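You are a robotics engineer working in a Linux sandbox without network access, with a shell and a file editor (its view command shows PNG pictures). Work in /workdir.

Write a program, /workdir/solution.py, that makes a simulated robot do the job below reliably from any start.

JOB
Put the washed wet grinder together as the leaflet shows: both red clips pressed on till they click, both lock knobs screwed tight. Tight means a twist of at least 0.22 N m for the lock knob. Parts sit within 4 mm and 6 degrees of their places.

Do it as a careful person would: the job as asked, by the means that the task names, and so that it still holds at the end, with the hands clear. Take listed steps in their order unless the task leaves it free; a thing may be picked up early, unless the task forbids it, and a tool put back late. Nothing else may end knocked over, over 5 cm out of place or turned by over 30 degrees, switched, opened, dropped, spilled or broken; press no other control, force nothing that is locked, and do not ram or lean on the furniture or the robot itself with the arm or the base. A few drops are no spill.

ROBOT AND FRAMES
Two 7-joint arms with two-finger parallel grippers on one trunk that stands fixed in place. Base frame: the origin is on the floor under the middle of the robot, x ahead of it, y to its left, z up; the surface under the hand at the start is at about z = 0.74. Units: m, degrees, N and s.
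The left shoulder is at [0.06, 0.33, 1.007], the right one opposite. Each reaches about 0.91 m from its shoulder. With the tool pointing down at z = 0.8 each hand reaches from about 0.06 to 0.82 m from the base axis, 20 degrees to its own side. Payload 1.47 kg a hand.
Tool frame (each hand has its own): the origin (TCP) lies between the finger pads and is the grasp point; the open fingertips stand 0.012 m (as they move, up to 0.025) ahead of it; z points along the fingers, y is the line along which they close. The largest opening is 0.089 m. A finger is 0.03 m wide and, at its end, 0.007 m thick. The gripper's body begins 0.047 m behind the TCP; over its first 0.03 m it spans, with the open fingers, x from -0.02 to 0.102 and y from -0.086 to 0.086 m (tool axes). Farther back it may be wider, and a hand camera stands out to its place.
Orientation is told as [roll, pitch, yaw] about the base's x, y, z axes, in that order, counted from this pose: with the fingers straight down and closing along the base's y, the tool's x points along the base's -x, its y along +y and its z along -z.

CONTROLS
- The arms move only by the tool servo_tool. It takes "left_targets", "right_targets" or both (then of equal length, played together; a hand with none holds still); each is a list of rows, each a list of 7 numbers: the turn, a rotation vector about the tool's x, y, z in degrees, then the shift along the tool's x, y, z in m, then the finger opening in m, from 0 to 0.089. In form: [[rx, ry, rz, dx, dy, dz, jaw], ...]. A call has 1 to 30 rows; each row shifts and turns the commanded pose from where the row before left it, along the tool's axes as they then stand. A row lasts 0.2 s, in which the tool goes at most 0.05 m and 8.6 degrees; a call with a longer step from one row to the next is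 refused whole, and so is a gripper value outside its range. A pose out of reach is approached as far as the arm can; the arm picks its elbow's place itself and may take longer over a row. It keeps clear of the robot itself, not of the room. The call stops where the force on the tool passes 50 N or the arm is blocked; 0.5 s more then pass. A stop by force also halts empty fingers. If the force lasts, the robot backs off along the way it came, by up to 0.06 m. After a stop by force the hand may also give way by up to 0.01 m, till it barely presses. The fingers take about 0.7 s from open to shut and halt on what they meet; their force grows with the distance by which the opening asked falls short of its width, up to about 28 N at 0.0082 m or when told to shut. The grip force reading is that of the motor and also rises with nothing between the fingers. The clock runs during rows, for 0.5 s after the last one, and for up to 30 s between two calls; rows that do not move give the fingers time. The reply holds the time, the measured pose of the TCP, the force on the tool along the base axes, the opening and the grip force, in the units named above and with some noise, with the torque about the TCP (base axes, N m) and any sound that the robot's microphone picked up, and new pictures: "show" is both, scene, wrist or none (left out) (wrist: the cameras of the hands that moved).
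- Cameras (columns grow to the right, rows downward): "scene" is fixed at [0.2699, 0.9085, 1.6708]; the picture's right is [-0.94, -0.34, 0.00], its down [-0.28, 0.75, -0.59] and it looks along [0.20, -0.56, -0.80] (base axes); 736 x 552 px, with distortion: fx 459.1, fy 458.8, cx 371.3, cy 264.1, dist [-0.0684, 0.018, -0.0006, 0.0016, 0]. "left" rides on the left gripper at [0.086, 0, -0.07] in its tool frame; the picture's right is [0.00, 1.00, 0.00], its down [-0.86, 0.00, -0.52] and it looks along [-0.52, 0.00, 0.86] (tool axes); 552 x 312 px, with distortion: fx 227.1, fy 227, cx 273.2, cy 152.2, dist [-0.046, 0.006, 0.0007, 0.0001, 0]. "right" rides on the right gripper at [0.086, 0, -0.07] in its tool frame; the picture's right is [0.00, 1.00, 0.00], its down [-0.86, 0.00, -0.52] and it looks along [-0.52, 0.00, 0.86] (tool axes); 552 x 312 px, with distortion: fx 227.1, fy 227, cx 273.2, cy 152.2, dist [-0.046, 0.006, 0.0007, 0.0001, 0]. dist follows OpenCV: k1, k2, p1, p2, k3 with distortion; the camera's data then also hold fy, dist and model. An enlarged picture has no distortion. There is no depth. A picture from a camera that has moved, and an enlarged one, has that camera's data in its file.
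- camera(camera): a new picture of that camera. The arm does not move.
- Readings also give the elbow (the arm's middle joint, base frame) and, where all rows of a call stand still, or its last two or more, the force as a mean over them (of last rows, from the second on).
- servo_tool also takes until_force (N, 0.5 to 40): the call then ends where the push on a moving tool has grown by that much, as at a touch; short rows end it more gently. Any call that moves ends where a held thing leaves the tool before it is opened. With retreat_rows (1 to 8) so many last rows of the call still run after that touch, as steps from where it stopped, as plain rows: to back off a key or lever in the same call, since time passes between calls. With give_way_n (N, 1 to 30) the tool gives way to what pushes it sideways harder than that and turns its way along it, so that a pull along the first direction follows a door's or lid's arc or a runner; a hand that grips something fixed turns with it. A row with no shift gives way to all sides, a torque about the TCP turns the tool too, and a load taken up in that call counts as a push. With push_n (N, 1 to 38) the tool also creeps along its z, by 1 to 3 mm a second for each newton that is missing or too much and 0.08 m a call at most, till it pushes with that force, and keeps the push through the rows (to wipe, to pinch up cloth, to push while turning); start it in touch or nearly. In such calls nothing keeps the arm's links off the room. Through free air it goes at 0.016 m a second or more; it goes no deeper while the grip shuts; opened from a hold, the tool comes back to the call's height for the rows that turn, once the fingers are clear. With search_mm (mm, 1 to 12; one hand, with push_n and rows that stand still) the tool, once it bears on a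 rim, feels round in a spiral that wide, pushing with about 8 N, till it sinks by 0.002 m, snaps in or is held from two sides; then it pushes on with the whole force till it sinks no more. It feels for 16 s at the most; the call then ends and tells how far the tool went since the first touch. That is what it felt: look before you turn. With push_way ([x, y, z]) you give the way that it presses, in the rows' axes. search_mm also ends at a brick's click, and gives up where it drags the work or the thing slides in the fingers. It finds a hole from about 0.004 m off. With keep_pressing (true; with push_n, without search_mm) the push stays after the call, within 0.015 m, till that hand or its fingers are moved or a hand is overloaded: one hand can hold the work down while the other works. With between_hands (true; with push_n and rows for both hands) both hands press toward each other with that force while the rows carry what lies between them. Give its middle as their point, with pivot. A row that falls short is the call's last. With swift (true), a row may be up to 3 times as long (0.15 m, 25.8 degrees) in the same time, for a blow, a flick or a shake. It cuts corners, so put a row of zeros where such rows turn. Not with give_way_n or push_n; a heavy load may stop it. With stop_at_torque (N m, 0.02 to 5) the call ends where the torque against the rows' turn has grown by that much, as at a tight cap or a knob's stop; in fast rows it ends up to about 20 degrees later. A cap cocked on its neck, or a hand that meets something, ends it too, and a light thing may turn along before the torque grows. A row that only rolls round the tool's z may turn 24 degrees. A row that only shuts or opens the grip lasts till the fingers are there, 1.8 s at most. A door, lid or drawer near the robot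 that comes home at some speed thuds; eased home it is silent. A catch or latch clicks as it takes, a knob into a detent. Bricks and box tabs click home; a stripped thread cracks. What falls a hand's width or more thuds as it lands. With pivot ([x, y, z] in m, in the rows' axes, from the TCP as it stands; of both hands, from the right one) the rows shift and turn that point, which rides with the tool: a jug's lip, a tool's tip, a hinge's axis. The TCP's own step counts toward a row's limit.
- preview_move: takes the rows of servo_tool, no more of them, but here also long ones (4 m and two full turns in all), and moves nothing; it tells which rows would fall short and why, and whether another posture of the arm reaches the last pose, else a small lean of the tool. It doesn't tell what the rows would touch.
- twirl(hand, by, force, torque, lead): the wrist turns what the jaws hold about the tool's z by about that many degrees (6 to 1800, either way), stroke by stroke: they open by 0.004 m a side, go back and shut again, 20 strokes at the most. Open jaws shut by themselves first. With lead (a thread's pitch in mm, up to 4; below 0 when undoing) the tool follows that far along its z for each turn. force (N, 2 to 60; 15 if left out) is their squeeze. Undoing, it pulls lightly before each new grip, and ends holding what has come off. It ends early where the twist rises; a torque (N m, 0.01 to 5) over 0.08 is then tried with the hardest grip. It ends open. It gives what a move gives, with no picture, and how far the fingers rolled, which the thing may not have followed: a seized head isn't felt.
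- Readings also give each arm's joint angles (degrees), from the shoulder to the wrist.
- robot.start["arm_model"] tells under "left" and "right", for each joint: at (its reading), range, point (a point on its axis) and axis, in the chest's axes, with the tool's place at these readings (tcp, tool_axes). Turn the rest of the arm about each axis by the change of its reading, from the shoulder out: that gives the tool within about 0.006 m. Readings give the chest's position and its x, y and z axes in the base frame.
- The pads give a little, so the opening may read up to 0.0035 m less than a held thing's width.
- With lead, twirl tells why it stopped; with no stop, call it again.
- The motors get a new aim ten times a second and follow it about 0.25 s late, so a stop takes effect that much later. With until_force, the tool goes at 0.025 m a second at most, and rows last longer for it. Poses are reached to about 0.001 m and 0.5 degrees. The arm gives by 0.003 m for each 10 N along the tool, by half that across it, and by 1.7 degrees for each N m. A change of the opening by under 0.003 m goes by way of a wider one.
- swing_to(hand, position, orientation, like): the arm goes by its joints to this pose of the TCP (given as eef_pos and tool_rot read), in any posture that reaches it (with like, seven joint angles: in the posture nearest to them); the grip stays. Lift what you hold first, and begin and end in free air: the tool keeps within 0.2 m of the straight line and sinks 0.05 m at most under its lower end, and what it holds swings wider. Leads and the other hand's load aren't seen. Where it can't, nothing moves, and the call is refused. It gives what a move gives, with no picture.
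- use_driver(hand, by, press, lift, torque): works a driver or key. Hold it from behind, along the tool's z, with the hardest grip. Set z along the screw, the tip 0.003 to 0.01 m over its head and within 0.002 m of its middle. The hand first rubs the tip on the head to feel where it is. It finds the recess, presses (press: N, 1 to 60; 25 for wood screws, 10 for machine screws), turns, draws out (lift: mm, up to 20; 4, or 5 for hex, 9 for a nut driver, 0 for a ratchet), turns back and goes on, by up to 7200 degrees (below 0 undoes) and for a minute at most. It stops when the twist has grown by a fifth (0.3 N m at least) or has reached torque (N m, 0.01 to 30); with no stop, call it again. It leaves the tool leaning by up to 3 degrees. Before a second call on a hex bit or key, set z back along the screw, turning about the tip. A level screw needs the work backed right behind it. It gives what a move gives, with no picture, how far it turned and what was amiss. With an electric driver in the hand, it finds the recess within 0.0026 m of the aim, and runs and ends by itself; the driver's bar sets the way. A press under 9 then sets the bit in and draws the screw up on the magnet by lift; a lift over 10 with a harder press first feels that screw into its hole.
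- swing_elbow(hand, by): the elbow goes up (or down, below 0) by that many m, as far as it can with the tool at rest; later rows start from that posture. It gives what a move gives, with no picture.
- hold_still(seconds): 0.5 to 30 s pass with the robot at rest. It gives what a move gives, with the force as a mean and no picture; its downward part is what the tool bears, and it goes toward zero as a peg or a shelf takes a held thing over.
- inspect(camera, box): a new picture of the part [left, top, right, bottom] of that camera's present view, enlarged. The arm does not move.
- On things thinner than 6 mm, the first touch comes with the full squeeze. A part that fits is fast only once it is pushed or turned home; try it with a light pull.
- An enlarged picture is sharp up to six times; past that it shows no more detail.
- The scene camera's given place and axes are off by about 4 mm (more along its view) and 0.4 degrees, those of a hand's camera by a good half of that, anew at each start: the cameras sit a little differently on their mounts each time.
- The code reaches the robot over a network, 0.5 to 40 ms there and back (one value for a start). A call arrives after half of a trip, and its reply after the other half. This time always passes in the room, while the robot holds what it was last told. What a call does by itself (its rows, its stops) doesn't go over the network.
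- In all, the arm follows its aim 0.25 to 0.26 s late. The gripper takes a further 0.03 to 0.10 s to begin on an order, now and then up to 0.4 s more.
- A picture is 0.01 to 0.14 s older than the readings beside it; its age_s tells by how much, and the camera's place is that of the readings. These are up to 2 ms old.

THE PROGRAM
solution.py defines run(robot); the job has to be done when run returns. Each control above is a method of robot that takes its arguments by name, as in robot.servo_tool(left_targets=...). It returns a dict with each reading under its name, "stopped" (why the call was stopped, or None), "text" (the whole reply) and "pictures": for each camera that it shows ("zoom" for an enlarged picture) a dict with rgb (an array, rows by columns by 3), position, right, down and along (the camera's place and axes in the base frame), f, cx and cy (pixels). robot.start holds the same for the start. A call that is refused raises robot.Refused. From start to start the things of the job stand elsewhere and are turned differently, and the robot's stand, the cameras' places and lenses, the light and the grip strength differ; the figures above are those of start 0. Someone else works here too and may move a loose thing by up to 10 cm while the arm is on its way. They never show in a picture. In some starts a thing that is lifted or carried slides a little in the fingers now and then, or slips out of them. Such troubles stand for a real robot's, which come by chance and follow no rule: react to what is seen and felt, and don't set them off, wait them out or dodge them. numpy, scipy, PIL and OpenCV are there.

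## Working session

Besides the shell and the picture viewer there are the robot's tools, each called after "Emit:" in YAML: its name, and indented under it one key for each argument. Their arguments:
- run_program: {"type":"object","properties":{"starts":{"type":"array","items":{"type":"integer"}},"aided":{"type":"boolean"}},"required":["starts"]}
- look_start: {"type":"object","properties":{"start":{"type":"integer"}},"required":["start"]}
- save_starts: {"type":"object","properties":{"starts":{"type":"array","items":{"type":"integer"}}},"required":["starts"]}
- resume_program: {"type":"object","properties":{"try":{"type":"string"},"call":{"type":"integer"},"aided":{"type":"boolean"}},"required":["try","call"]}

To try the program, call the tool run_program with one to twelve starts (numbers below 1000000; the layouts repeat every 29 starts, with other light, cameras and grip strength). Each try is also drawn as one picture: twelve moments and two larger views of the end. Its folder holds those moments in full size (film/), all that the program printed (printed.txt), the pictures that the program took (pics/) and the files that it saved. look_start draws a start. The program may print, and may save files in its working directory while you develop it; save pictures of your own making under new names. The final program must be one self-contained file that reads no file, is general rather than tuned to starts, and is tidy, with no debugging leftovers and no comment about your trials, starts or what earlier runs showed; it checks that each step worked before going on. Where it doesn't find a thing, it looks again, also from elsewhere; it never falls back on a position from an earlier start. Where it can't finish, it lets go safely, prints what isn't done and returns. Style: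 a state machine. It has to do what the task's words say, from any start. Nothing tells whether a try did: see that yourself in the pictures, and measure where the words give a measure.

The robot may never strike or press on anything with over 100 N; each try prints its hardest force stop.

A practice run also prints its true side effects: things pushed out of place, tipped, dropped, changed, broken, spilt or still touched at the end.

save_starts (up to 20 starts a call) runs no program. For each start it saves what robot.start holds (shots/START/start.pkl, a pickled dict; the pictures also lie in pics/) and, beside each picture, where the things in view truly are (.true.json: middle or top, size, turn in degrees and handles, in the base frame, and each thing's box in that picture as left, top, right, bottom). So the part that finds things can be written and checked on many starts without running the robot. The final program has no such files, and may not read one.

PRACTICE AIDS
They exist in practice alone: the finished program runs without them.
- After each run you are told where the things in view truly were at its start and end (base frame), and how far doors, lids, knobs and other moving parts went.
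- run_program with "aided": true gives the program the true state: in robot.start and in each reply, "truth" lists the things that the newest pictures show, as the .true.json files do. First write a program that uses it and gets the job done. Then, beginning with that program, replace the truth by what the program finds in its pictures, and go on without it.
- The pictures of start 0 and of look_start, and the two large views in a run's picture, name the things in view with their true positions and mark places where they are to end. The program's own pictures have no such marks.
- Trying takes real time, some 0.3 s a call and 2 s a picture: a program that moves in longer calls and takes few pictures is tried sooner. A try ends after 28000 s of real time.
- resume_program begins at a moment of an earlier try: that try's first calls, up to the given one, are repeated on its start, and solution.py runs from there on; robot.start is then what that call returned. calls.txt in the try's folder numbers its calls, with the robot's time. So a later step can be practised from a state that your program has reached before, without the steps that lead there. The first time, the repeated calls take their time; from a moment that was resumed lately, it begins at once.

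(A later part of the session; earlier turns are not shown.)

```bash
cd /workdir && cat src/a_geom.py src/b_parts.py
```

```text
import itertools
import math

import cv2
import numpy as np
from scipy.spatial.transform import Rotation

MM = 0.001
UP = np.array([0.0, 0.0, 1.0])
TOOL_DOWN = np.diag([-1.0, 1.0, -1.0])


# ---------------------------------------------------------------- poses (4 x 4 matrices)

def pose(position=(0, 0, 0), axes=None):
    out = np.eye(4)
    out[:3, 3] = position
    if axes is not None:
        out[:3, :3] = axes
    return out


def shift(x=0.0, y=0.0, z=0.0):
    return pose((x, y, z))


def turn(axis, degrees):
    c, s = math.cos(math.radians(degrees)), math.sin(math.radians(degrees))
    i, j = {"x": (1, 2), "y": (2, 0), "z": (0, 1)}[axis]
    out = np.eye(4)
    out[i, i], out[i, j], out[j, i], out[j, j] = c, -s, s, c
    return out


def inverse(frame):
    return pose(-frame[:3, :3].T @ frame[:3, 3], frame[:3, :3].T)


def apply(frame, points):
    return np.asarray(points, float) @ frame[:3, :3].T + frame[:3, 3]


def rotation(vector):
    return cv2.Rodrigues(np.asarray(vector, float))[0]


def rotation_vector(axes):
    return Rotation.from_matrix(axes[:3, :3]).as_rotvec()


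def angle_between(a, b):
    return math.degrees(math.acos(np.clip((np.trace(a[:3, :3].T @ b[:3, :3]) - 1) / 2, -1, 1)))


def distance(a, b):
    return float(np.linalg.norm(a[:3, 3] - b[:3, 3]))


def heading(frame):
    return math.degrees(math.atan2(frame[1, 0], frame[0, 0]))


def lean(frame):
    return math.degrees(math.acos(np.clip(frame[2, 2], -1, 1)))


def wrap(degrees, period=360.0):
    return (degrees + period / 2) % period - period / 2


def unit(vectors):
    return vectors / np.maximum(np.linalg.norm(vectors, axis=-1, keepdims=True), 1e-12)


def tool_pose(position, yaw=0.0, pitch=0.0, roll=0.0):
    return shift(*position) @ turn("z", yaw) @ turn("y", pitch) @ turn("x", roll) @ pose(axes=TOOL_DOWN)


# ---------------------------------------------------------------- shapes (built in mm, kept in m)

def circle(radius, x=0.0, y=0.0, count=48):
    angles = np.arange(count) * 2 * np.pi / count
    return np.c_[x + radius * np.cos(angles), y + radius * np.sin(angles)]


def rectangle(x0, x1, y0, y1, corner=0.0):
    (x0, x1), (y0, y1) = sorted((x0, x1)), sorted((y0, y1))
    corners = [(x1 - corner, y1 - corner), (x0 + corner, y1 - corner),
               (x0 + corner, y0 + corner), (x1 - corner, y0 + corner)]
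    if not corner:
        return np.array(corners, float)
    arcs = np.radians(np.arange(4)[:, None] * 90 + np.linspace(0, 90, 6))
    return np.concatenate([np.c_[x + corner * np.cos(a), y + corner * np.sin(a)] for (x, y), a in zip(corners, arcs)])


class Shape:
    """Convex solids, and samples of their edges: point, tangent, and the normals of the two faces."""

    def __init__(self, spacing):
        self.spacing = spacing * MM
        self.solids = []
        self.corners = []
        self.point, self.tangent, self.first, self.second = (np.zeros((0, 3)) for _ in range(4))
        self.sharp = np.zeros(0, bool)
        self.contrast = np.zeros(0)

    def add_edges(self, starts, ends, first, second):
        lengths = np.linalg.norm(ends - starts, axis=1)
        counts = np.maximum(1, np.round(lengths / self.spacing)).astype(int)
        edge = np.repeat(np.arange(len(starts)), counts)
        share = np.concatenate([(np.arange(n) + 0.5) / n for n in counts])[:, None]
        self.point = np.r_[self.point, starts[edge] + share * (ends - starts)[edge]]
        self.tangent = np.r_[self.tangent, unit(ends - starts)[edge]]
        self.first, self.second = np.r_[self.first, first[edge]], np.r_[self.second, second[edge]]
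        self.sharp = np.r_[self.sharp, ((first * second).sum(1) < 0.8)[edge]]
        self.contrast = np.r_[self.contrast, np.zeros(len(edge))]

    def loft(self, layers, frame=np.eye(4), edges=True):
        """A convex solid through (outline, height) layers, from the bottom up."""
        rings = [apply(frame, np.c_[outline, np.full(len(outline), z)] * MM) for outline, z in layers]
        cap = np.tile(frame[:3, 2], (len(rings[0]), 1))
        bands = [unit(np.cross(np.roll(a, -1, 0) - a, b - a)) for a, b in zip(rings, rings[1:])]
        normals = np.concatenate(bands + [-cap[:1], cap[:1]])
        anchors = np.concatenate(rings[:-1] + [rings[0][:1], rings[-1][:1]])
        self.solids.append((normals, (normals * anchors).sum(1)))
        self.corners.append(np.concatenate(rings))
        if edges:
            for ring, below, above in zip(rings, [-cap] + bands, bands + [cap]):
                self.add_edges(ring, np.roll(ring, -1, 0), below, above)
            for a, b, band in zip(rings, rings[1:], bands):
                self.add_edges(a, b, np.roll(band, 1, 0), band)
        return self

    def prism(self, outline, z0, z1, **options):
        return self.loft([(outline, z0), (outline, z1)], **options)

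    def box(self, x0, x1, y0, y1, z0, z1, **options):
        return self.prism(rectangle(x0, x1, y0, y1), z0, z1, **options)

    def mark(self, outline, z, contrast=0, facing=1.0):
        """A line on a flat face (a hole's rim, or paint); contrast is 1 where it is brighter outside."""
        ring = np.c_[outline, np.full(len(outline), z)] * MM
        normal = np.tile(UP * facing, (len(ring), 1))
        known = len(self.sharp)
        self.add_edges(ring, np.roll(ring, -1, 0), normal, normal)
        self.sharp[known:] = True
        self.contrast[known:] = contrast * facing
        return self

    def hides(self, points, eye, gap=0.4 * MM):
        """Which points lie in or behind a solid as seen from the eye (all in the shape's frame)."""
        rays = eye - points
        lengths = np.linalg.norm(rays, axis=1)
        rays = rays / lengths[:, None]
        hidden = np.zeros(len(points), bool)
        for normals, offsets in self.solids:
            room = offsets - 0.05 * MM - points @ normals.T
            slope = rays @ normals.T
            slope[np.abs(slope) < 1e-9] = 1e-9
            crossing = room / slope
            enter = np.where(slope < 0, crossing, gap).max(1)
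            leave = np.where(slope > 0, crossing, np.inf).min(1)
            hidden |= (np.maximum(enter, gap) < leave) & (enter < lengths)
        return hidden

    def holds(self, points, margin=0.0):
        """For each point, in how many solids (grown by the margin) it lies."""
        return sum(((points @ normals.T - offsets).max(1) < margin).astype(int) for normals, offsets in self.solids)

    def seen_edges(self, eye):
        """The samples that are a visible outline or crease from the eye."""
        rays = eye - self.point
        first, second = (self.first * rays).sum(1) > 0, (self.second * rays).sum(1) > 0
        index = np.flatnonzero((first != second) | (first & self.sharp))
        index = index[~self.hides(self.point[index], eye)]
        if len(self.solids) > 1:
            index = index[self.holds(self.point[index], 0.05 * MM) < 2]
        return index


# ---------------------------------------------------------------- the parts (mm, origin under the middle)

TABLE = 0.74
STUD_X, STUD_Y, STUD_TOP, TOWER_TOP = 172.0, 33.0, 248.0, 222.0
STONE_AXIS = shift(z=28 * MM) @ turn("y", 90)
WIPER_BLADE = shift(-1 * MM, 6 * MM) @ turn("z", -34)


def disc(radius, x=0.0, y=0.0):
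    """A coarse outline round a circle, for clearance tests."""
    return circle(radius / math.cos(math.pi / 16), x, y, 16)


def square(half, x=0.0, y=0.0):
    return rectangle(x - half, x + half, y - half, y + half)


def rounded_block(x0, x1, half_width, z0, z1, radius):
    layers = [(rectangle(x0, x1, -half_width, half_width, radius + 0.5), z0)]
    for angle in np.radians([0, 30, 60, 90]):
        inset = radius * (1 - math.cos(angle))
        outline = rectangle(x0 + inset, x1 - inset, inset - half_width, half_width - inset, radius + 0.5 - inset)
        layers.append((outline, z1 - radius * (1 - math.sin(angle))))
    return layers


def base_shapes():
    look = Shape(7).loft(rounded_block(-117, 209, 109, 66, 84, 4.8))
    look.loft(rounded_block(135.5, 207.5, 59.8, 84, TOWER_TOP, 7.5))
    look.mark(circle(102.2, count=96), 84.6, -1).mark(circle(104.95, count=96), 84.6, 1)
    look.spacing = 1.5 * MM
    look.loft([(square(7.05), 84), (square(7.05), 95.7), (square(5.5), 98)])
    bulk = Shape(8).box(-119, 213, -112, 112, 0, 84).box(135, 208, -60, 60, 84, TOWER_TOP).box(-7, 7, -7, 7, 84, 98)
    for y in (-STUD_Y, STUD_Y):
        stud, tip = circle(4, STUD_X, y, 16), circle(3, STUD_X, y, 16)
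        look.loft([(stud, TOWER_TOP), (stud, STUD_TOP - 1.5), (tip, STUD_TOP)])
        bulk.prism(square(4, STUD_X, y), TOWER_TOP, STUD_TOP)
    return look, bulk


def leaflet_shapes():
    bulk = Shape(10).loft([(rectangle(-211, 211, -2, 195), 0), (rectangle(-211, 211, 125, 150), 266)])
    return bulk, bulk


def coupler_shapes():
    look = Shape(2).loft([(circle(28), 0), (circle(28), 11.7), (circle(25), 16)]).mark(square(7.4), 16, 1)
    return look, Shape(6).prism(disc(28), 0, 16)


def drum_shapes():
    look, bulk = Shape(7), Shape(10)
    look.mark(circle(99, count=96), 110, 1).mark(circle(102, count=96), 110, -1)
    look.spacing = 2 * MM
    look.loft([(circle(6, count=16), 24), (circle(6, count=16), 56), (circle(3.5, count=16), 60)])
    for angle in range(0, 360, 15):
        bulk.box(99.3, 102, -13.5, 13.5, 9, 110, frame=turn("z", angle))
    return look, bulk.prism(disc(100), 0, 24).prism(square(6), 24, 60)


def bush_shapes():
    return Shape(1.5).prism(circle(11), 0, 12).mark(circle(6.55), 12, 1), Shape(6).prism(disc(11), 0, 12)


def cradle_shapes():
    look, bulk = Shape(3), Shape(8)
    for side in (-1, 1):
        look.box(-85, 85, side * 27, side * 32.4, 0, 7.4).box(side * 73.5, side * 85, -27, 27, 0, 7.4)
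        look.box(-7.9, 7.9, side * 12.8, side * 68, 0, 7.4)
        peg = square(3.45, 0, side * 60)
        look.loft([(peg, 7.4), (peg, 31.8), (square(2.3, 0, side * 60), 34.3)])
        look.box(side * 82, side * 85, -4.5, 4.5, 7.4, 61.3).box(side * 73.5, side * 82, -4.5, 4.5, 7.4, 16)
        look.box(side * 9, side * 24.5, -4.6, 4.6, 5.5, 16)
        for x0, x1, z0, z1 in ((73.5, 85, 7.4, 61.3), (7, 24.5, 5.5, 39.8)):
            for y in (-1, 1):
                cheek, mouth = (rectangle(side * x0, side * x1, y * inner, y * 10.45) for inner in (4.6, 7))
                look.loft([(cheek, z0), (cheek, z1 - 4.4), (mouth, z1)])
        bulk.box(side * 73.5, side * 85, -10.5, 10.5, 0, 61.5).prism(square(4, 0, side * 60), 0, 34.5)
    look.prism(circle(13.5, count=24), 5.5, 39.8).prism(circle(10, count=24), 39.8, 101.5)
    look.spacing = 1.5 * MM
    tang = rectangle(-9, 9, -4, 4)
    look.loft([(tang, 101.5), (tang, 115), (rectangle(-7.2, 7.2, -2.1, 2.1), 118)])
    bulk.box(-85, 85, -32.5, 32.5, 0, 7.5).box(-8, 8, -68, 68, 0, 7.5).box(-24.5, 24.5, -13.5, 13.5, 0, 40)
    return look, bulk.prism(disc(10), 40, 118)


def stone_shapes():
    look = Shape(2).loft([(circle(27.3), -23), (circle(28), -22.3), (circle(28), 22.3), (circle(27.3), 23)], STONE_AXIS)
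    for z0, z1 in ((-32, -23), (23, 32)):
        look.prism(circle(4, count=12), z0, z1, frame=STONE_AXIS)
    return look, Shape(8).prism(disc(28), -23, 23, frame=STONE_AXIS).prism(square(4), -32, 32, frame=STONE_AXIS)


def clip_shapes():
    return Shape(1.2).box(-8.35, 8.35, -13.4, 13.4, 0, 17.5), Shape(6).box(-8.5, 8.5, -13.5, 13.5, 0, 18)


def wiper_shapes():
    return [Shape(spacing).box(-8.8, 8.8, -7.9, 7.9, 0, 44).box(-1.7, 1.7, 0, 29.3, 0, 34, frame=WIPER_BLADE)
            for spacing in (1.5, 6)]


def lid_shapes():
    look = Shape(7).mark(circle(104, count=96), 9.8).prism(circle(19.5), 9.8, 24).mark(circle(12), 24, 1)
    return look, Shape(10).prism(disc(104), 0, 10).prism(disc(20), 10, 24)


def arm_shapes():
    look = Shape(4).prism(rectangle(-21.6, 160, -19.9, 19.9, 8), 0, 13).prism(rectangle(148.2, 197.8, -53.6, 53.6, 10), 0, 13)
    look.spacing = 1.5 * MM
    look.mark(rectangle(-9.85, 9.85, -4.9, 4.9), 13, 1)
    for y in (-STUD_Y, STUD_Y):
        look.mark(circle(4.7, STUD_X, y, 20), 13, 1)
    return look, Shape(8).box(-22, 150, -20, 20, 0, 13).box(148, 198, -54, 54, 0, 13)


def knob_shapes():
    look = Shape(2).loft([(circle(15.7), 7), (circle(15.7), 21), (circle(15), 22)]).prism(circle(10), 0, 7)
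    return look, Shape(6).prism(disc(16.5), 0, 22)


class Kind:
    """A sort of part: `look` is its shape for the cameras, `bulk` for clearance; it repeats every `period` degrees."""

    def __init__(self, name, shapes, count, period):
        self.name, self.count, self.period = name, count, period
        self.look, self.bulk = shapes
        corners = np.concatenate(self.bulk.corners)
        self.low, self.high = corners.min(0), corners.max(0)
        self.middle = (self.low + self.high) / 2
        self.radius = float(np.linalg.norm(corners - self.middle, axis=1).max())


BASE = Kind("grinder base", base_shapes(), 1, 360)
LEAFLET = Kind("leaflet", leaflet_shapes(), 1, 360)
COUPLER = Kind("black coupler", coupler_shapes(), 1, 90)
DRUM = Kind("grinder drum", drum_shapes(), 1, 0)
BUSH = Kind("white bush", bush_shapes(), 1, 0)
CRADLE = Kind("roller cradle", cradle_shapes(), 1, 180)
STONE = Kind("roller stone", stone_shapes(), 2, 180)
CLIP = Kind("red clip", clip_shapes(), 2, 180)
WIPER = Kind("green wiper", wiper_shapes(), 2, 360)
LID = Kind("drum lid", lid_shapes(), 1, 0)
ARM = Kind("lock arm", arm_shapes(), 1, 360)
KNOB = Kind("lock knob", knob_shapes(), 2, 0)


class Thing:
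    def __init__(self, kind, frame):
        self.kind, self.frame = kind, frame
        self.fitted = False

    @property
    def middle(self):
        return apply(self.frame, self.kind.middle)

    def gap(self, points):
        """The least distance from any of the points to this thing (capped)."""
        local = apply(inverse(self.frame), points)
        local = local[((local > self.kind.low - 0.04) & (local < self.kind.high + 0.04)).all(1)]
        if not len(local):
            return 0.04
        return min(float((local @ normals.T - offsets).max(1).min()) for normals, offsets in self.kind.bulk.solids)


# ---------------------------------------------------------------- the hand (tool frame)

def tip_reach(opening):
    """How far the fingertips stand ahead of the TCP; the linkage swings them forward as it shuts."""
    return math.sqrt(0.055 ** 2 - (0.0355 - (0.089 - opening) / 2) ** 2) - 0.030


def finger_shape(opening, grow=0.0):
    half, tip = opening / 2 / MM, tip_reach(opening) / MM
    knuckle_y = half + np.interp(opening, [0.02, 0.06, 0.089], [52, 47, 41.5])
    knuckle_z = tip - np.interp(opening, [0, 0.02, 0.06, 0.089], [61, 68, 77, 80])
    shape = Shape(5)
    for side in (-1, 1):
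        shape.box(-15 - grow, 15 + grow, side * (half - grow), side * (half + 7 + grow), tip - 38, tip + grow)
        shape.box(-8 - grow, 8 + grow, side * (half + 7), side * (half + 14 + grow), tip - 40, tip - 9 + grow)
        shape.loft([(rectangle(-13, 13, side * (half + 3), side * knuckle_y), knuckle_z - 6),
                    (rectangle(-13, 13, side * (half + 3), side * knuckle_y), knuckle_z + 4),
                    (rectangle(-14, 14, side * (half + 3), side * (half + 19)), tip - 39)])
    return shape


def palm_points():
    shape = Shape(7)
    for z0, z1 in ((-75, -47), (-103, -75), (-131, -103), (-160, -131)):
        shape.loft([(rectangle(np.interp(z, [-160, -47], [-38, -20]), np.interp(z, [-160, -47], [38, 29]), -52, 52), z)
                    for z in (z0, z1)])
    shape.box(-57, -32, -13, 13, -120, -82)
    camera = shift(92 * MM, 0, -83 * MM) @ turn("y", -31)
    shape.box(-13, 13, -13, 13, -13, 13, frame=camera).box(-72, -13, -5, 5, -5, 5, frame=camera)
    return shape.point


PALM = palm_points()


def hand_points(opening):
    return np.r_[finger_shape(opening).point, PALM]
```

```bash
cd /workdir && cat src/c_vision.py src/d_arm.py
```

```text
# ---------------------------------------------------------------- pictures

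class View:
    """A picture with its camera; the mount's correction is shared by all views of that camera."""

    def __init__(self, picture, mount=None):
        self.rgb = picture["rgb"]
        self.height, self.width = self.rgb.shape[:2]
        self.focal = np.array([picture["f"], picture.get("fy", picture["f"])], float)
        self.centre = np.array([picture["cx"], picture["cy"]], float)
        self.lens = list(picture.get("dist", [0.0] * 5))
        axes = np.c_[picture["right"], picture["down"], picture["along"]]
        self.stated = pose(picture["position"], Rotation.from_matrix(axes).as_matrix())
        self.mount = np.eye(4) if mount is None else mount
        self.screens = []
        self.smoothed = {}

    @property
    def frame(self):
        return self.stated @ self.mount

    @property
    def eye(self):
        return self.frame[:3, 3]

    def pixels(self, local):
        flat = local[..., :2] / np.maximum(local[..., 2:], 1e-4)
        if any(self.lens):
            k1, k2, p1, p2, k3 = self.lens
            x, y = flat[..., 0], flat[..., 1]
            r2 = np.minimum(x * x + y * y, 4.0)
            gain = 1 + r2 * (k1 + r2 * (k2 + r2 * k3))
            flat = np.stack([x * gain + 2 * p1 * x * y + p2 * (r2 + 2 * x * x),
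                             y * gain + p1 * (r2 + 2 * y * y) + 2 * p2 * x * y], -1)
        return flat * self.focal + self.centre

    def project(self, points):
        return self.pixels(apply(inverse(self.frame), points))

    def inside(self, pixels, border=2.0):
        return ((pixels >= border) & (pixels <= [self.width - 1 - border, self.height - 1 - border])).all(-1)

    def screened(self, points, screens=()):
        """Which points are hidden by the fingers or by other things."""
        hidden = np.zeros(len(points), bool)
        for shape, frame in itertools.chain(self.screens, screens):
            back = inverse(frame)
            hidden |= shape.hides(apply(back, points), apply(back, self.eye))
        return hidden

    def image(self, blur):
        if blur not in self.smoothed:
            self.smoothed[blur] = cv2.GaussianBlur(self.rgb.astype(np.float32), (0, 0), blur)
        return self.smoothed[blur]

    def colours(self, pixels, blur=0.7):
        pixels = pixels.astype(np.float32)
        return cv2.remap(self.image(blur), pixels[..., 0], pixels[..., 1], cv2.INTER_LINEAR,
                         borderMode=cv2.BORDER_REPLICATE)

    def edge_offsets(self, pixels, normals, contrast, reach):
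        """Offset along each normal to the likeliest edge within about `reach` pixels, and its strength."""
        step = max(0.5, reach / 6)
        offsets = np.arange(-math.ceil(2.5 * reach / step) - 2, math.ceil(2.5 * reach / step) + 3) * step
        along = np.c_[-normals[:, 1], normals[:, 0]]
        line = pixels[:, None] + offsets[None, :, None] * normals[:, None]
        blur = 0.7 if reach < 4 else 1.4
        profile = sum(self.colours(line + k * along[:, None], blur) for k in (-1.5, 0, 1.5)) / 3
        change = (profile[:, 2:] - profile[:, :-2]) / (2 * step)
        slope = np.linalg.norm(change, axis=2) * (change.sum(2) * contrast[:, None] >= 0)
        level = cv2.blur(profile.mean(2), (7, 1))[:, 2:-2]
        left, middle, right = slope[:, :-2], slope[:, 1:-1], slope[:, 2:]
        strength = middle / (1.0 + 0.02 * level)
        merit = ((middle >= left) & (middle > right)) * strength / (strength + 3) * np.exp(
            -0.5 * (offsets[2:-2] / reach) ** 2)
        best = np.arange(len(pixels)), merit.argmax(1)
        bend = np.minimum(left[best] - 2 * middle[best] + right[best], -1e-6)
        fine = np.clip(0.5 * (left[best] - right[best]) / bend, -0.5, 0.5)
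        return offsets[2:-2][best[1]] + fine * step, strength[best] * (merit[best] > 0)


class Match:
    """The edges of a placed shape, paired with the edges in one view."""

    def __init__(self, view, shape, frame, reach, screens=(), index=None):
        if index is None:
            index = shape.seen_edges(apply(inverse(frame), view.eye))
            points = apply(frame, shape.point[index])
            keep = view.inside(view.project(points), 4)
            index = index[keep][~view.screened(points[keep], screens)]
        self.view, self.index = view, index
        self.points = apply(frame, shape.point[index])
        self.pixels = view.project(self.points)
        along = unit(view.project(self.points + 0.2 * MM * shape.tangent[index] @ frame[:3, :3].T) - self.pixels)
        self.normals = np.c_[-along[:, 1], along[:, 0]]
        self.offset = self.strength = np.zeros(0)
        if len(index):
            self.offset, self.strength = view.edge_offsets(self.pixels, self.normals, shape.contrast[index], reach)
        self.trust = np.clip((self.strength - 0.6) / 2.0, 0, 1)
        self.weight = self.trust / (1 + (self.offset / (0.7 * reach)) ** 2) ** 2

    def gradient(self):
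        """How each sample's offset follows a shift of its point (base frame)."""
        return np.stack([((self.view.project(self.points + step) - self.pixels) * self.normals).sum(1)
                         for step in np.eye(3) * 1e-5], 1) / 1e-5


# ---------------------------------------------------------------- the arms

WIDE = 0.089


class Halted(Exception):
    """A move ended early."""


class Hand:
    """One arm: its readings, its kinematics and its moves."""

    def __init__(self, rig, side):
        self.rig, self.side = rig, side
        start = rig.robot.start
        model = start["arm_model"][side]
        chest = pose(start["chest position"], np.array(start["chest axes"]).T)
        self.home = np.radians(model["at"])
        self.limits = np.radians(model["range"])
        self.pivots = apply(chest, model["point"])
        self.axes = unit(np.array(model["axis"]) @ chest[:3, :3].T)
        self.crosses = np.array([np.cross(np.eye(3), axis) for axis in self.axes])
        self.rest = chest @ pose(model["tcp"], Rotation.from_matrix(np.array(model["tool_axes"]).T).as_matrix())
        self.shoulder = self.pivots[1]
        self.mount = np.eye(4)
        self.jaw = WIDE
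        picture = View(start["pictures"][side])
        self.lens = picture
        self.camera = inverse(self.tool) @ picture.stated

    # readings

    def reading(self, name):
        return self.rig.reply[f"{self.side}_{name}"]

    @property
    def tool(self):
        roll, pitch, yaw = self.reading("tool_rot")
        return tool_pose(self.reading("eef_pos"), yaw, pitch, roll)

    @property
    def joints(self):
        return np.radians(self.reading("joint angles"))

    @property
    def width(self):
        return self.reading("grip_width")

    @property
    def force(self):
        return np.array(self.reading("contact_force"))

    # kinematics

    def chain(self, joints):
        """The joints' pivots and axes, and the tool's pose."""
        change = (joints - self.home)[:, None, None]
        turns = np.eye(3) + np.sin(change) * self.crosses + (1 - np.cos(change)) * self.crosses @ self.crosses
        axes, offset = np.eye(3), np.zeros(3)
        pivots, directions = np.zeros((7, 3)), np.zeros((7, 3))
        for i in range(7):
            pivots[i], directions[i] = axes @ self.pivots[i] + offset, axes @ self.axes[i]
            axes = axes @ turns[i]
            offset = pivots[i] - axes @ self.pivots[i]
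        return pivots, directions, pose(offset, axes) @ self.rest

    def solve(self, goal, seed=None):
        """Joint angles for a tool pose with the elbow up, or None. The last joint may leave its range."""
        joints = (self.home if seed is None else seed).copy()
        if np.linalg.norm(goal[:3, 3] - self.shoulder) > 0.92:
            return None
        for count in range(40):
            pivots, axes, tool = self.chain(joints)
            error = np.r_[goal[:3, 3] - tool[:3, 3], 0.25 * cv2.Rodrigues(goal[:3, :3] @ tool[:3, :3].T)[0][:, 0]]
            jacobian = np.c_[np.cross(axes, tool[:3, 3] - pivots), 0.25 * axes].T
            back = jacobian.T @ np.linalg.inv(jacobian @ jacobian.T + 1e-4 * np.eye(6))
            rise = np.r_[np.cross(axes[:3], pivots[3] - pivots[:3])[:, 2], np.zeros(4)]
            swivel = 4.0 * (rise - back @ (jacobian @ rise)) * (count < 25)
            if np.linalg.norm(error) < 1e-3 and np.abs(swivel).max() < 0.01:
                span = np.linalg.norm(pivots[5] - self.shoulder)
                free = (joints[:6] > self.limits[:6, 0] + 0.08) & (joints[:6] < self.limits[:6, 1] - 0.08)
                return joints if span < 0.645 and free.all() else None
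            step = back @ error + swivel
            joints += step * min(1.0, 0.6 / np.abs(step).max())
        return None

    def posture(self, goal, seed=None):
        """Like solve, with the last joint inside its range."""
        joints = self.solve(goal, seed)
        if joints is None:
            return None
        joints[6] = wrap(joints[6], 2 * np.pi)
        return joints if abs(joints[6]) < math.radians(163) else None

    def link_points(self, joints):
        """Points along the middle of the forearm and wrist; the links are about 5 cm thick round them."""
        pivots, axes, tool = self.chain(joints)
        knee = apply(tool, [0, 0, -0.247])
        lines = [(pivots[3], pivots[5], 10), (pivots[5], knee, 3), (knee, apply(tool, [0, 0, -0.18]), 3),
                 (pivots[5] - 0.035 * axes[5], pivots[5] + 0.035 * axes[5], 2)]
        return np.concatenate([np.linspace(a, b, count) for a, b, count in lines])

    def sweep(self, start, start_joints, goal, goal_joints):
        """Poses from one to the other, round the shoulder, with the wrist turning the way its range allows."""
        ends = []
        for frame, joints in ((start, start_joints), (goal, goal_joints)):
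            x, y, z = frame[:3, 3] - self.shoulder
            sideways = np.cross(-UP, frame[:3, 2])
            tilt = unit(sideways) * math.atan2(np.linalg.norm(sideways), -frame[2, 2])
            yaw = heading(rotation(-tilt) @ frame[:3, :3] @ TOOL_DOWN)
            spin = math.degrees(math.atan2(y, x) + joints[6] * self.axes[6, 2])
            ends.append(np.r_[math.hypot(x, y), math.atan2(y, x), z, tilt, spin + wrap(yaw - spin - 180) + 180, spin])
        first, last = ends
        expected = last[7] - first[7]
        last[6] = first[6] + expected + wrap(last[6] - first[6] - expected)
        length = math.hypot(distance(start, goal), 0.3 * (last[1] - first[1]))
        swing = abs(last[6] - first[6]) + math.degrees(np.linalg.norm(last[3:6] - first[3:6]))
        poses = []
        for share in np.linspace(0, 1, 2 + int(max(length / 0.02, swing / 12)))[1:]:
            radius, bearing, z, *tilt, yaw, _ = first + share * (last - first)
            position = self.shoulder + [radius * math.cos(bearing), radius * math.sin(bearing), z]
            poses.append(pose(position, rotation(tilt) @ turn("z", yaw)[:3, :3] @ TOOL_DOWN))
        return poses

    # moves

    def servo(self, rows, **options):
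        rows = [[float(value) for value in row] for row in rows]
        return self.rig.call("servo_tool", **{f"{self.side}_targets": rows}, **options)

    def rows_along(self, poses, pace, spin=8.0):
        """Rows through the poses from the present one; `pace` is the longest step, eased at both ends."""
        poses = [self.tool] + list(poses)
        costs = [max(distance(a, b) / pace, angle_between(a, b) / spin, 1e-6) for a, b in zip(poses, poses[1:])]
        marks = np.r_[0, np.cumsum(costs)]
        steps = np.ones(max(1, math.ceil(marks[-1])))
        if pace > 0.012 and len(steps) > 1:
            steps = np.r_[0.5, np.ones(max(0, math.ceil(marks[-1] - 1.25))), 0.55, 0.2]
        rows, last = [], poses[0]
        for mark in np.cumsum(steps) / steps.sum() * marks[-1]:
            i = min(int(np.searchsorted(marks, mark)), len(poses) - 1)
            a, b, share = poses[i - 1], poses[i], (mark - marks[i - 1]) / costs[i - 1]
            swing = rotation(share * rotation_vector(inverse(a) @ b))
            here = pose(a[:3, 3] + share * (b[:3, 3] - a[:3, 3]), a[:3, :3] @ swing)
            step, last = inverse(last) @ here, here
            rows.append([*np.degrees(rotation_vector(step)), *step[:3, 3], self.jaw])
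        return rows

    def follow(self, poses, pace=0.045, spin=8.0, **options):
        """Go through the poses; tells why the move ended early, or None."""
        rows = self.rows_along(poses, pace, spin)
        for first in range(0, len(rows), 30):
            stopped = self.servo(rows[first:first + 30], **options)["stopped"]
            if stopped:
                return stopped
        return None

    def go(self, poses, pace=0.045, spin=8.0, **options):
        stopped = self.follow(poses, pace, spin, **options)
        if stopped:
            raise Halted(stopped)

    def settle(self, goal, within=0.6 * MM, tries=5):
        """Nudge the tool until the reading agrees with the goal."""
        for _ in range(tries):
            error = (goal[:3, 3] - self.tool[:3, 3]) * [1, 1, 0.6]
            if np.linalg.norm(error) < within and angle_between(goal, self.tool) < 0.4:
                return
            self.go([goal], 0.01)

    def wait(self, rows=2):
        """Stand still; the force is then a mean."""
        self.servo([[0] * 6 + [self.jaw]] * rows)

    def set_jaw(self, opening):
        self.jaw = float(np.clip(opening, 0, WIDE))
        return self.servo([[0] * 6 + [self.jaw]])

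    # the camera

    def aim(self, point, range_, yaw, pitch):
        """The tool pose from which the camera looks straight at the point."""
        frame = tool_pose((0, 0, 0), yaw, pitch)
        return shift(*(point - apply(frame @ self.camera, [0, 0, range_]))) @ frame

    def as_view(self, picture):
        view = View(picture, self.mount)
        view.tool = view.stated @ inverse(self.camera)
        view.screens = [(finger_shape(self.width, 1.2), view.tool)]
        return view

    def picture(self):
        return self.as_view(self.rig.robot.camera(camera=self.side)["pictures"][self.side])

    def close_up(self, points):
        """An enlarged picture of the points, or None if they are out of view."""
        lens = self.lens
        local = apply(inverse(self.tool @ self.camera @ self.mount), points)
        pixels = lens.pixels(local[local[:, 2] > 0.02])
        if not len(pixels):
            return None
        size = np.array([lens.width, lens.height])
        low, high = np.clip(pixels.min(0), 0, size), np.clip(pixels.max(0), 0, size)
        if (high - low).min() < 3:
            return None
        half = size / 2 * np.clip(((high - low) / size).max(), 1 / 6, 1)
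        centre = np.clip((low + high) / 2, half, size - half)
        box = [int(value) for value in np.round(np.r_[centre - half, centre + half])]
        return self.as_view(self.rig.robot.inspect(camera=self.side, box=box)["pictures"]["zoom"])


class Rig:
    """The robot, with its latest readings."""

    def __init__(self, robot):
        self.robot, self.reply = robot, robot.start
        self.left, self.right = Hand(self, "left"), Hand(self, "right")

    def call(self, control, **arguments):
        self.reply = getattr(self.robot, control)(**arguments)
        return self.reply
```

```bash
cd /workdir && cat dev/collect.py dev/dims.py dev/mont.py; cat shots/0/pics/*scene*.true.json | head -60; python3 -c "
import pickle,numpy as np
s=pickle.load(open('shots/0/start.pkl','rb'))
print(s.keys())
import pprint
pprint.pprint(s['arm_model'],width=200,compact=True)
print(s['text'][:1500])
"
```

```text
import pickle
def run(robot):
    rig=Rig(robot);S=[];log=[]
    truth={(t['name'],tuple(t['centre'])):t for t in robot.start['truth']}
    def mv(h,goal):
        q=h.posture(goal)
        if q is None: print('no ik',goal[:3,3]);return False
        st=h.follow(h.sweep(h.tool,h.joints,goal,q))
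        print(h.side,np.degrees(q).round(0),np.degrees(h.joints).round(0),h.chain(q)[0][3].round(2),h.reading('elbow'),round(distance(goal,h.tool)*1e3,1),st)
        log.append((h.side,h.joints,h.tool))
        return True
    def snap(h,tag,pts=None):
        r=robot.camera(camera=h.side) if pts is None else None
        if r:
            for t in r['truth']: truth[(t['name'],tuple(t['centre']))]=t
            v=h.as_view(r['pictures'][h.side])
        else: v=h.close_up(pts)
        if v: S.append((tag,h.side,dict(rgb=v.rgb,f=v.focal[0],fy=v.focal[1],cx=v.centre[0],cy=v.centre[1],dist=v.lens,position=v.stated[:3,3],right=v.stated[:3,0],down=v.stated[:3,1],along=v.stated[:3,2]),v.tool,h.width))
    L,R=rig.left,rig.right
    mv(L,tool_pose((0.35,0.35,1.1),180))
    for x,y in ((0.38,-0.25),(0.68,-0.15)):
        mv(R,R.aim(np.array([x,y,TABLE]),0.44,180,31));snap(R,'survey')
    def T(n): return [t for k,t in truth.items() if k[0]==n][0]
    c=np.array(T('roller cradle')['centre']);c[2]=0.79
    box=np.array(list(itertools.product((-1,1),repeat=3)))
    mv(R,R.aim(c,0.36,180,20))
    for yaw,pitch,d in ((180,25,0.22),(90,0,0.26),(270,10,0.3)):
        mv(R,R.aim(c,d,yaw,pitch));snap(R,'calR',c+box*[0.07,0.09,0.04])
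    mv(R,tool_pose((0.25,-0.52,1.1),150))
    for x,y in ((0.36,0.18),(0.38,0.62),(0.66,0.62),(0.66,0.25)):
        mv(L,L.aim(np.array([x,y,TABLE]),0.44,180,31));snap(L,'survey')
    b=T('grinder base');B=shift(*b['centre'][:2],TABLE)@turn('z',b['yaw'])@shift(-0.047)
    ring=apply(B,np.c_[circle(110),np.full(48,84)]*MM)
    for yaw,pitch,d in ((180,31,0.30),(270,0,0.25),(180,0,0.2),(20,10,0.28)):
        if mv(L,L.aim(apply(B,[0,0,0.084]),d,yaw,pitch)):
            snap(L,'calL',ring);snap(L,'calL',apply(B,[0,0,0.09])+box*0.012)
    for yaw,pitch,d in ((20,10,0.2),(180,20,0.2)):
        if mv(L,L.aim(apply(B,[0.172,0,0.235]),d,yaw,pitch)): snap(L,'calL',apply(B,[0.172,0,0.235]+box*[0.03,0.045,0.015]))
    pickle.dump((S,list(truth.values()),log),open('z.pkl','wb'))
import sys; sys.path.insert(0,'/workdir/dev')
import pickle
exec(open('/workdir/src/a_geom.py').read()); exec(open('/workdir/src/c_vision.py').read())
from mont import mont
def handof(s):
    return min(('left','right'),key=lambda h:np.linalg.norm(s[1]['position']-s[3][h+'_eef_pos']))
def tipz(w): return -0.030+math.sqrt(0.055**2-(0.0355-(0.089-w)/2)**2)
def fingers(w,m=1.5):
    s=Shape(3);t=tipz(w)/MM;h=w/2/MM
    for g in(-1,1):
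        s.box(-15-m,15+m,g*(h-m),g*(h+7+m),t-45,t+m,edges=False)
        s.box(-15-m,15+m,g*(h+2),g*(h+30),t-75,t-9,edges=False)
    return s
MOUNT={h:pose(x[3:],rotation(x[:3])) for h in('left','right') for x in [np.load(f'/workdir/dev/cal0_{h}.npy')]}
try: MOUNT=pickle.load(open('/workdir/dev/mount0.pkl','rb'))
except Exception: pass
def mkview(s,k=1):
    h=handof(s);v=View(s[k],MOUNT[h]);r=s[3];a=r[h+'_tool_rot']
    v.tool=tool_pose(r[h+'_eef_pos'],a[2],a[1],a[0]);v.screens=[(fingers(r[h+'_grip_width']),v.tool)];v.hand=h
    return v
def draw(v,items,scale=2,crop=None):
    im=cv2.resize(v.rgb,None,fx=scale,fy=scale,interpolation=cv2.INTER_CUBIC)
    im=np.clip((im/255.)**0.75*255,0,255).astype(np.uint8)
    for shape,frame in items:
        m=Match(v,shape,frame,1.5)
        for p,w in zip(m.pixels,m.weight):
            cv2.circle(im,tuple(np.round(((p+0.5)*scale-0.5)*16).astype(int).tolist()),12,(0,255,0) if w>0.3 else (255,0,255),-1,cv2.LINE_AA,4)
    return im
def fitdims(build,D,free,views,frame,cal=False,reaches=(6,4,3,2,2,1.5,1.5,1.2,1.2),posefree=(0,1,5),verbose=True):
    D={k:v+(np.random.rand()*0.02+0.005 if k in free else 0) for k,v in D.items()};frame=frame.copy()
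    for reach in reaches:
        sh=build(D);ms=[Match(v,sh,frame,reach) for v in views]
        dP=[]
        for k in free:
            s2=None
            for e in (1e-3,-1e-3):
                s2=build({**D,k:D[k]+e})
                if len(s2.point)==len(sh.point): break
            dP.append((s2.point-sh.point)@frame[:3,:3].T/e)
        J=[];r=[];w=[]
        for m in ms:
            g=m.gradient();cols=[(g*d[m.index]).sum(1) for d in dP]
            Jp=np.c_[g*MM,np.cross(m.points-frame[:3,3],g)*0.01][:,list(posefree)]
            F=m.view.frame
            Jc=-np.c_[g@F[:3,:3]*MM,np.cross(m.points-F[:3,3],g)@F[:3,:3]*0.01]
            J.append(np.c_[np.array(cols).T.reshape(len(g),-1),Jp,Jc*cal]);r.append(m.offset);w.append(m.weight)
        J=np.concatenate(J);r=np.concatenate(r);w=np.concatenate(w)
        x=np.linalg.solve(J.T@(J*w[:,None])+np.eye(J.shape[1])*1.0,J.T@(w*r))
        for i,k in enumerate(free): D[k]+=x[i]
        p=np.zeros(6);p[list(posefree)]=x[len(free):-6]
        frame=pose(frame[:3,3]+p[:3]*MM,rotation(p[3:]*0.01)@frame[:3,:3])
        if cal:
            M=views[0].mount;M[:]=M@pose(x[-6:-3]*MM,rotation(x[-3:]*0.01))
    if verbose:
        print({k:round(float(v),2) for k,v in D.items()},'pose',(frame[:3,3]/MM).round(2),round(heading(frame),2),'rms',np.sqrt((w*r*r).sum()/w.sum()).round(3),'w',w.mean().round(2))
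        if cal: print('mount',(M[:3,3]/MM).round(2),np.degrees(rotation_vector(M)).round(3))
    return D,frame
S5=pickle.load(open('/workdir/runs/005_start0/z.pkl','rb'));S6=pickle.load(open('/workdir/runs/006_start0/z.pkl','rb'));S7=pickle.load(open('/workdir/runs/007_start0/z.pkl','rb'))
import numpy as np,cv2
def mont(ims,fn,cols=3,size=None,labels=None):
    if size: ims=[cv2.resize(i,None,fx=size/max(i.shape[:2]),fy=size/max(i.shape[:2]),interpolation=cv2.INTER_CUBIC) for i in ims]
    H=max(i.shape[0] for i in ims);W=max(i.shape[1] for i in ims)
    rows=(len(ims)+cols-1)//cols
    M=np.zeros((H*rows,W*cols,3),np.uint8)
    for k,i in enumerate(ims):
        if i.ndim==2: i=np.dstack([i]*3)
        i=np.ascontiguousarray(i).copy()
        if labels: cv2.putText(i,str(labels[k]),(3,14),0,0.5,(255,255,0),1)
        M[(k//cols)*H:(k//cols)*H+i.shape[0],(k%cols)*W:(k%cols)*W+i.shape[1]]=i
    cv2.imwrite(fn,M[...,::-1])
{"time_s": 0.0, "things": [{"name": "black coupler", "centre": [0.283, 0.078, 0.748], "size": [0.056, 0.056, 0.016], "yaw": -94.0, "tilt": 0, "foot_top_z": [0.74, 0.756], "box": [466, 228, 489, 247]}, {"name": "grinder drum", "centre": [0.319, 0.51, 0.795], "size": [0.204, 0.204, 0.11], "yaw": -96.0, "tilt": 0, "foot_top_z": [0.74, 0.85], "box": [367, 314, 475, 427]}, {"name": "white bush", "centre": [0.227, 0.139, 0.746], "size": [0.022, 0.022, 0.012], "yaw": -31.0, "tilt": 0, "foot_top_z": [0.74, 0.752], "box": [489, 256, 499, 266]}, {"name": "roller cradle", "centre": [0.301, -0.171, 0.799], "size": [0.17, 0.136, 0.118], "yaw": -81.0, "tilt": 0, "foot_top_z": [0.74, 0.858], "box": [466, 141, 513, 198]}, {"name": "roller stone", "centre": [0.634, 0.033, 0.768], "size": [0.064, 0.056, 0.056], "yaw": 146.0, "tilt": 0, "foot_top_z": [0.74, 0.796], "box":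 [345, 176, 370, 201]}, {"name": "green wiper", "centre": [0.216, 0.666, 0.762], "size": [0.026, 0.04, 0.044], "yaw": -53.0, "tilt": 0, "foot_top_z": [0.74, 0.784], "box": [433, 460, 460, 479]}, {"name": "roller stone", "centre": [0.483, -0.36, 0.768], "size": [0.064, 0.056, 0.056], "yaw": -71.0, "tilt": 0, "foot_top_z": [0.74, 0.796], "box": [436, 108, 455, 130]}, {"name": "green wiper", "centre": [0.553, 0.69, 0.762], "size": [0.026, 0.04, 0.044], "yaw": -95.0, "tilt": 0, "foot_top_z": [0.74, 0.784], "box": [271, 409, 288, 433]}, {"name": "drum lid", "centre": [0.574, 0.484, 0.752], "size": [0.208, 0.208, 0.024], "yaw": -179.0, "tilt": 0, "foot_top_z": [0.74, 0.764], "box": [265, 294, 358, 378]}, {"name": "lock arm", "centre": [0.594, -0.15, 0.746], "size": [0.219, 0.106, 0.013], "yaw": -84.0, "tilt": 0, "foot_top_z": [0.74, 0.753], "box": [378, 132, 416, 183]}, {"name": "red clip", "centre": [0.3, 0.287, 0.749], "size": [0.017, 0.027, 0.018], "yaw": -77.0, "tilt": 0, "foot_top_z": [0.74, 0.758], "box": [445, 293, 458, 304]}, {"name": "red clip", "centre": [0.403, -0.037, 0.749], "size": [0.017, 0.027, 0.018], "yaw": -56.0, "tilt": 0, "foot_top_z": [0.74, 0.758]}, {"name": "lock knob", "centre": [0.351, -0.343, 0.751], "size": [0.033, 0.033, 0.022], "yaw": 172.0, "tilt": 0, "foot_top_z": [0.74, 0.762], "box": [479, 129, 490, 140]}, {"name": "lock knob", "centre": [0.451, -0.127, 0.751], "size": [0.033, 0.033, 0.022], "yaw": -144.0, "tilt": 0, "foot_top_z": [0.74, 0.762]}, {"name": "grinder base", "centre": [0.45, 0.184, 0.864], "size": [0.332, 0.224, 0.248], "yaw": -90.0, "tilt": 0, "foot_top_z": [0.74, 0.988], "box": [339, 141, 464, 313]}]}dict_keys(['stopped', 'text', 'clock', 'left_eef_pos', 'left_tool_rot', 'left_contact_force', 'left_wrist_torque', 'left_grip_width',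 'left_gripper_force', 'left_joint angles', 'left_elbow', 'right_eef_pos', 'right_tool_rot', 'right_contact_force', 'right_wrist_torque', 'right_grip_width', 'right_gripper_force', 'right_joint angles', 'right_elbow', 'chest position', 'chest axes', 'pictures', 'arm_model'])
{'left': {'at': [24.62, 8.32, 15.92, 95.19, -2.33, 76.82, -139.1],
          'axis': [[0.0, 0.0, -1.0], [0.4166, 0.9091, 0.0], [-0.1315, 0.0603, -0.9895], [0.6474, 0.7611, -0.0397], [-0.7358, 0.6377, 0.228], [0.6549, 0.7557, 0.0], [0.0, 0.0, 1.0]],
          'point': [[0.06, 0.33, 0.0], [0.06, 0.33, 0.0], [0.0985, 0.3123, 0.2899], [0.1379, 0.2784, 0.2826], [0.4054, 0.0509, 0.2799], [0.4054, 0.0509, 0.2799], [0.4628, 0.0011, 0.1829]],
          'range': [[-175.0, 175.0], [-116.0, 118.0], [-175.0, 175.0], [-3.0, 181.0], [-175.0, 175.0], [-95.0, 178.0], [-175.0, 175.0]],
          'slides': [False, False, False, False, False, False, False],
          'tcp': [0.4628, 0.0011, 0.0331],
          'tool_axes': [[-1.0, 0.0002, 0.0], [0.0002, 1.0, 0.0], [0.0, 0.0, -1.0]]},
 'right': {'at': [-78.69, -20.89, 55.14, 115.59, 17.45, 77.3, 150.66],
           'axis': [[0.0, 0.0, 1.0], [0.9806, 0.1961, 0.0], [-0.0699, 0.3496, 0.9343], [0.4102, 0.8638, -0.2926], [0.8503, -0.4782, -0.2197], [0.4901, 0.8716, -0.0001], [0.0, -0.0001, -1.0]],
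           'point': [[0.06, -0.33, 0.0], [0.06, -0.33, 0.0], [0.0395, -0.2276, 0.2737], [0.0873, -0.2466, 0.2844], [0.404, -0.3981, 0.2813], [0.404, -0.3981, 0.2813], [0.4703, -0.4353, 0.1843]],
           'range': [[-175.0, 175.0], [-116.0, 118.0], [-175.0, 175.0], [-3.0, 181.0], [-175.0, 175.0], [-95.0, 178.0], [-175.0, 175.0]],
           'slides': [False, False, False, False, False, False, False],
           'tcp': [0.4703, -0.4354, 0.0345],
           'tool_axes': [[-1.0, 0.0001, 0.0], [0.0001, 1.0, -0.0001], [0.0, -0.0001, -1.0]]}}
clock: 0.0
left_eef_pos: [0.4628, 0.0012, 1.04]
left_tool_rot: [0.0, 0.0, 0.0]
left_contact_force: [0.2, -0.9, 1.0]
left_wrist_torque: [-0.04, -0.01, 0.01]
left_grip_width: 0.0891
left_gripper_force: 0.1
left_joint angles: [24.6, 8.3, 15.9, 95.2, -2.3, 76.8, -139.1]
left_elbow: [0.1414, 0.2788, 1.2885]
right_eef_pos: [0.4703, -0.4353, 1.0415]
right_tool_rot: [0.0, 0.0, 0.0]
right_contact_force: [-0.3, 0.0, -1.0]
right_wrist_torque: [-0.02, 0.02, -0.02]
right_grip_width: 0.0887
right_gripper_force: 0.1
right_joint angles: [-78.7, -20.9, 55.1, 115.6, 17.4, 77.3, 150.7]
right_elbow: [0.0875, -0.2487, 1.288]
chest position: [-0.0001, -0.0, 1.0068]
chest axes: [[1.0, -0.0002, 0.0], [0.0002, 1.0, 0.0], [0.0, 0.0, 1.0]]
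```

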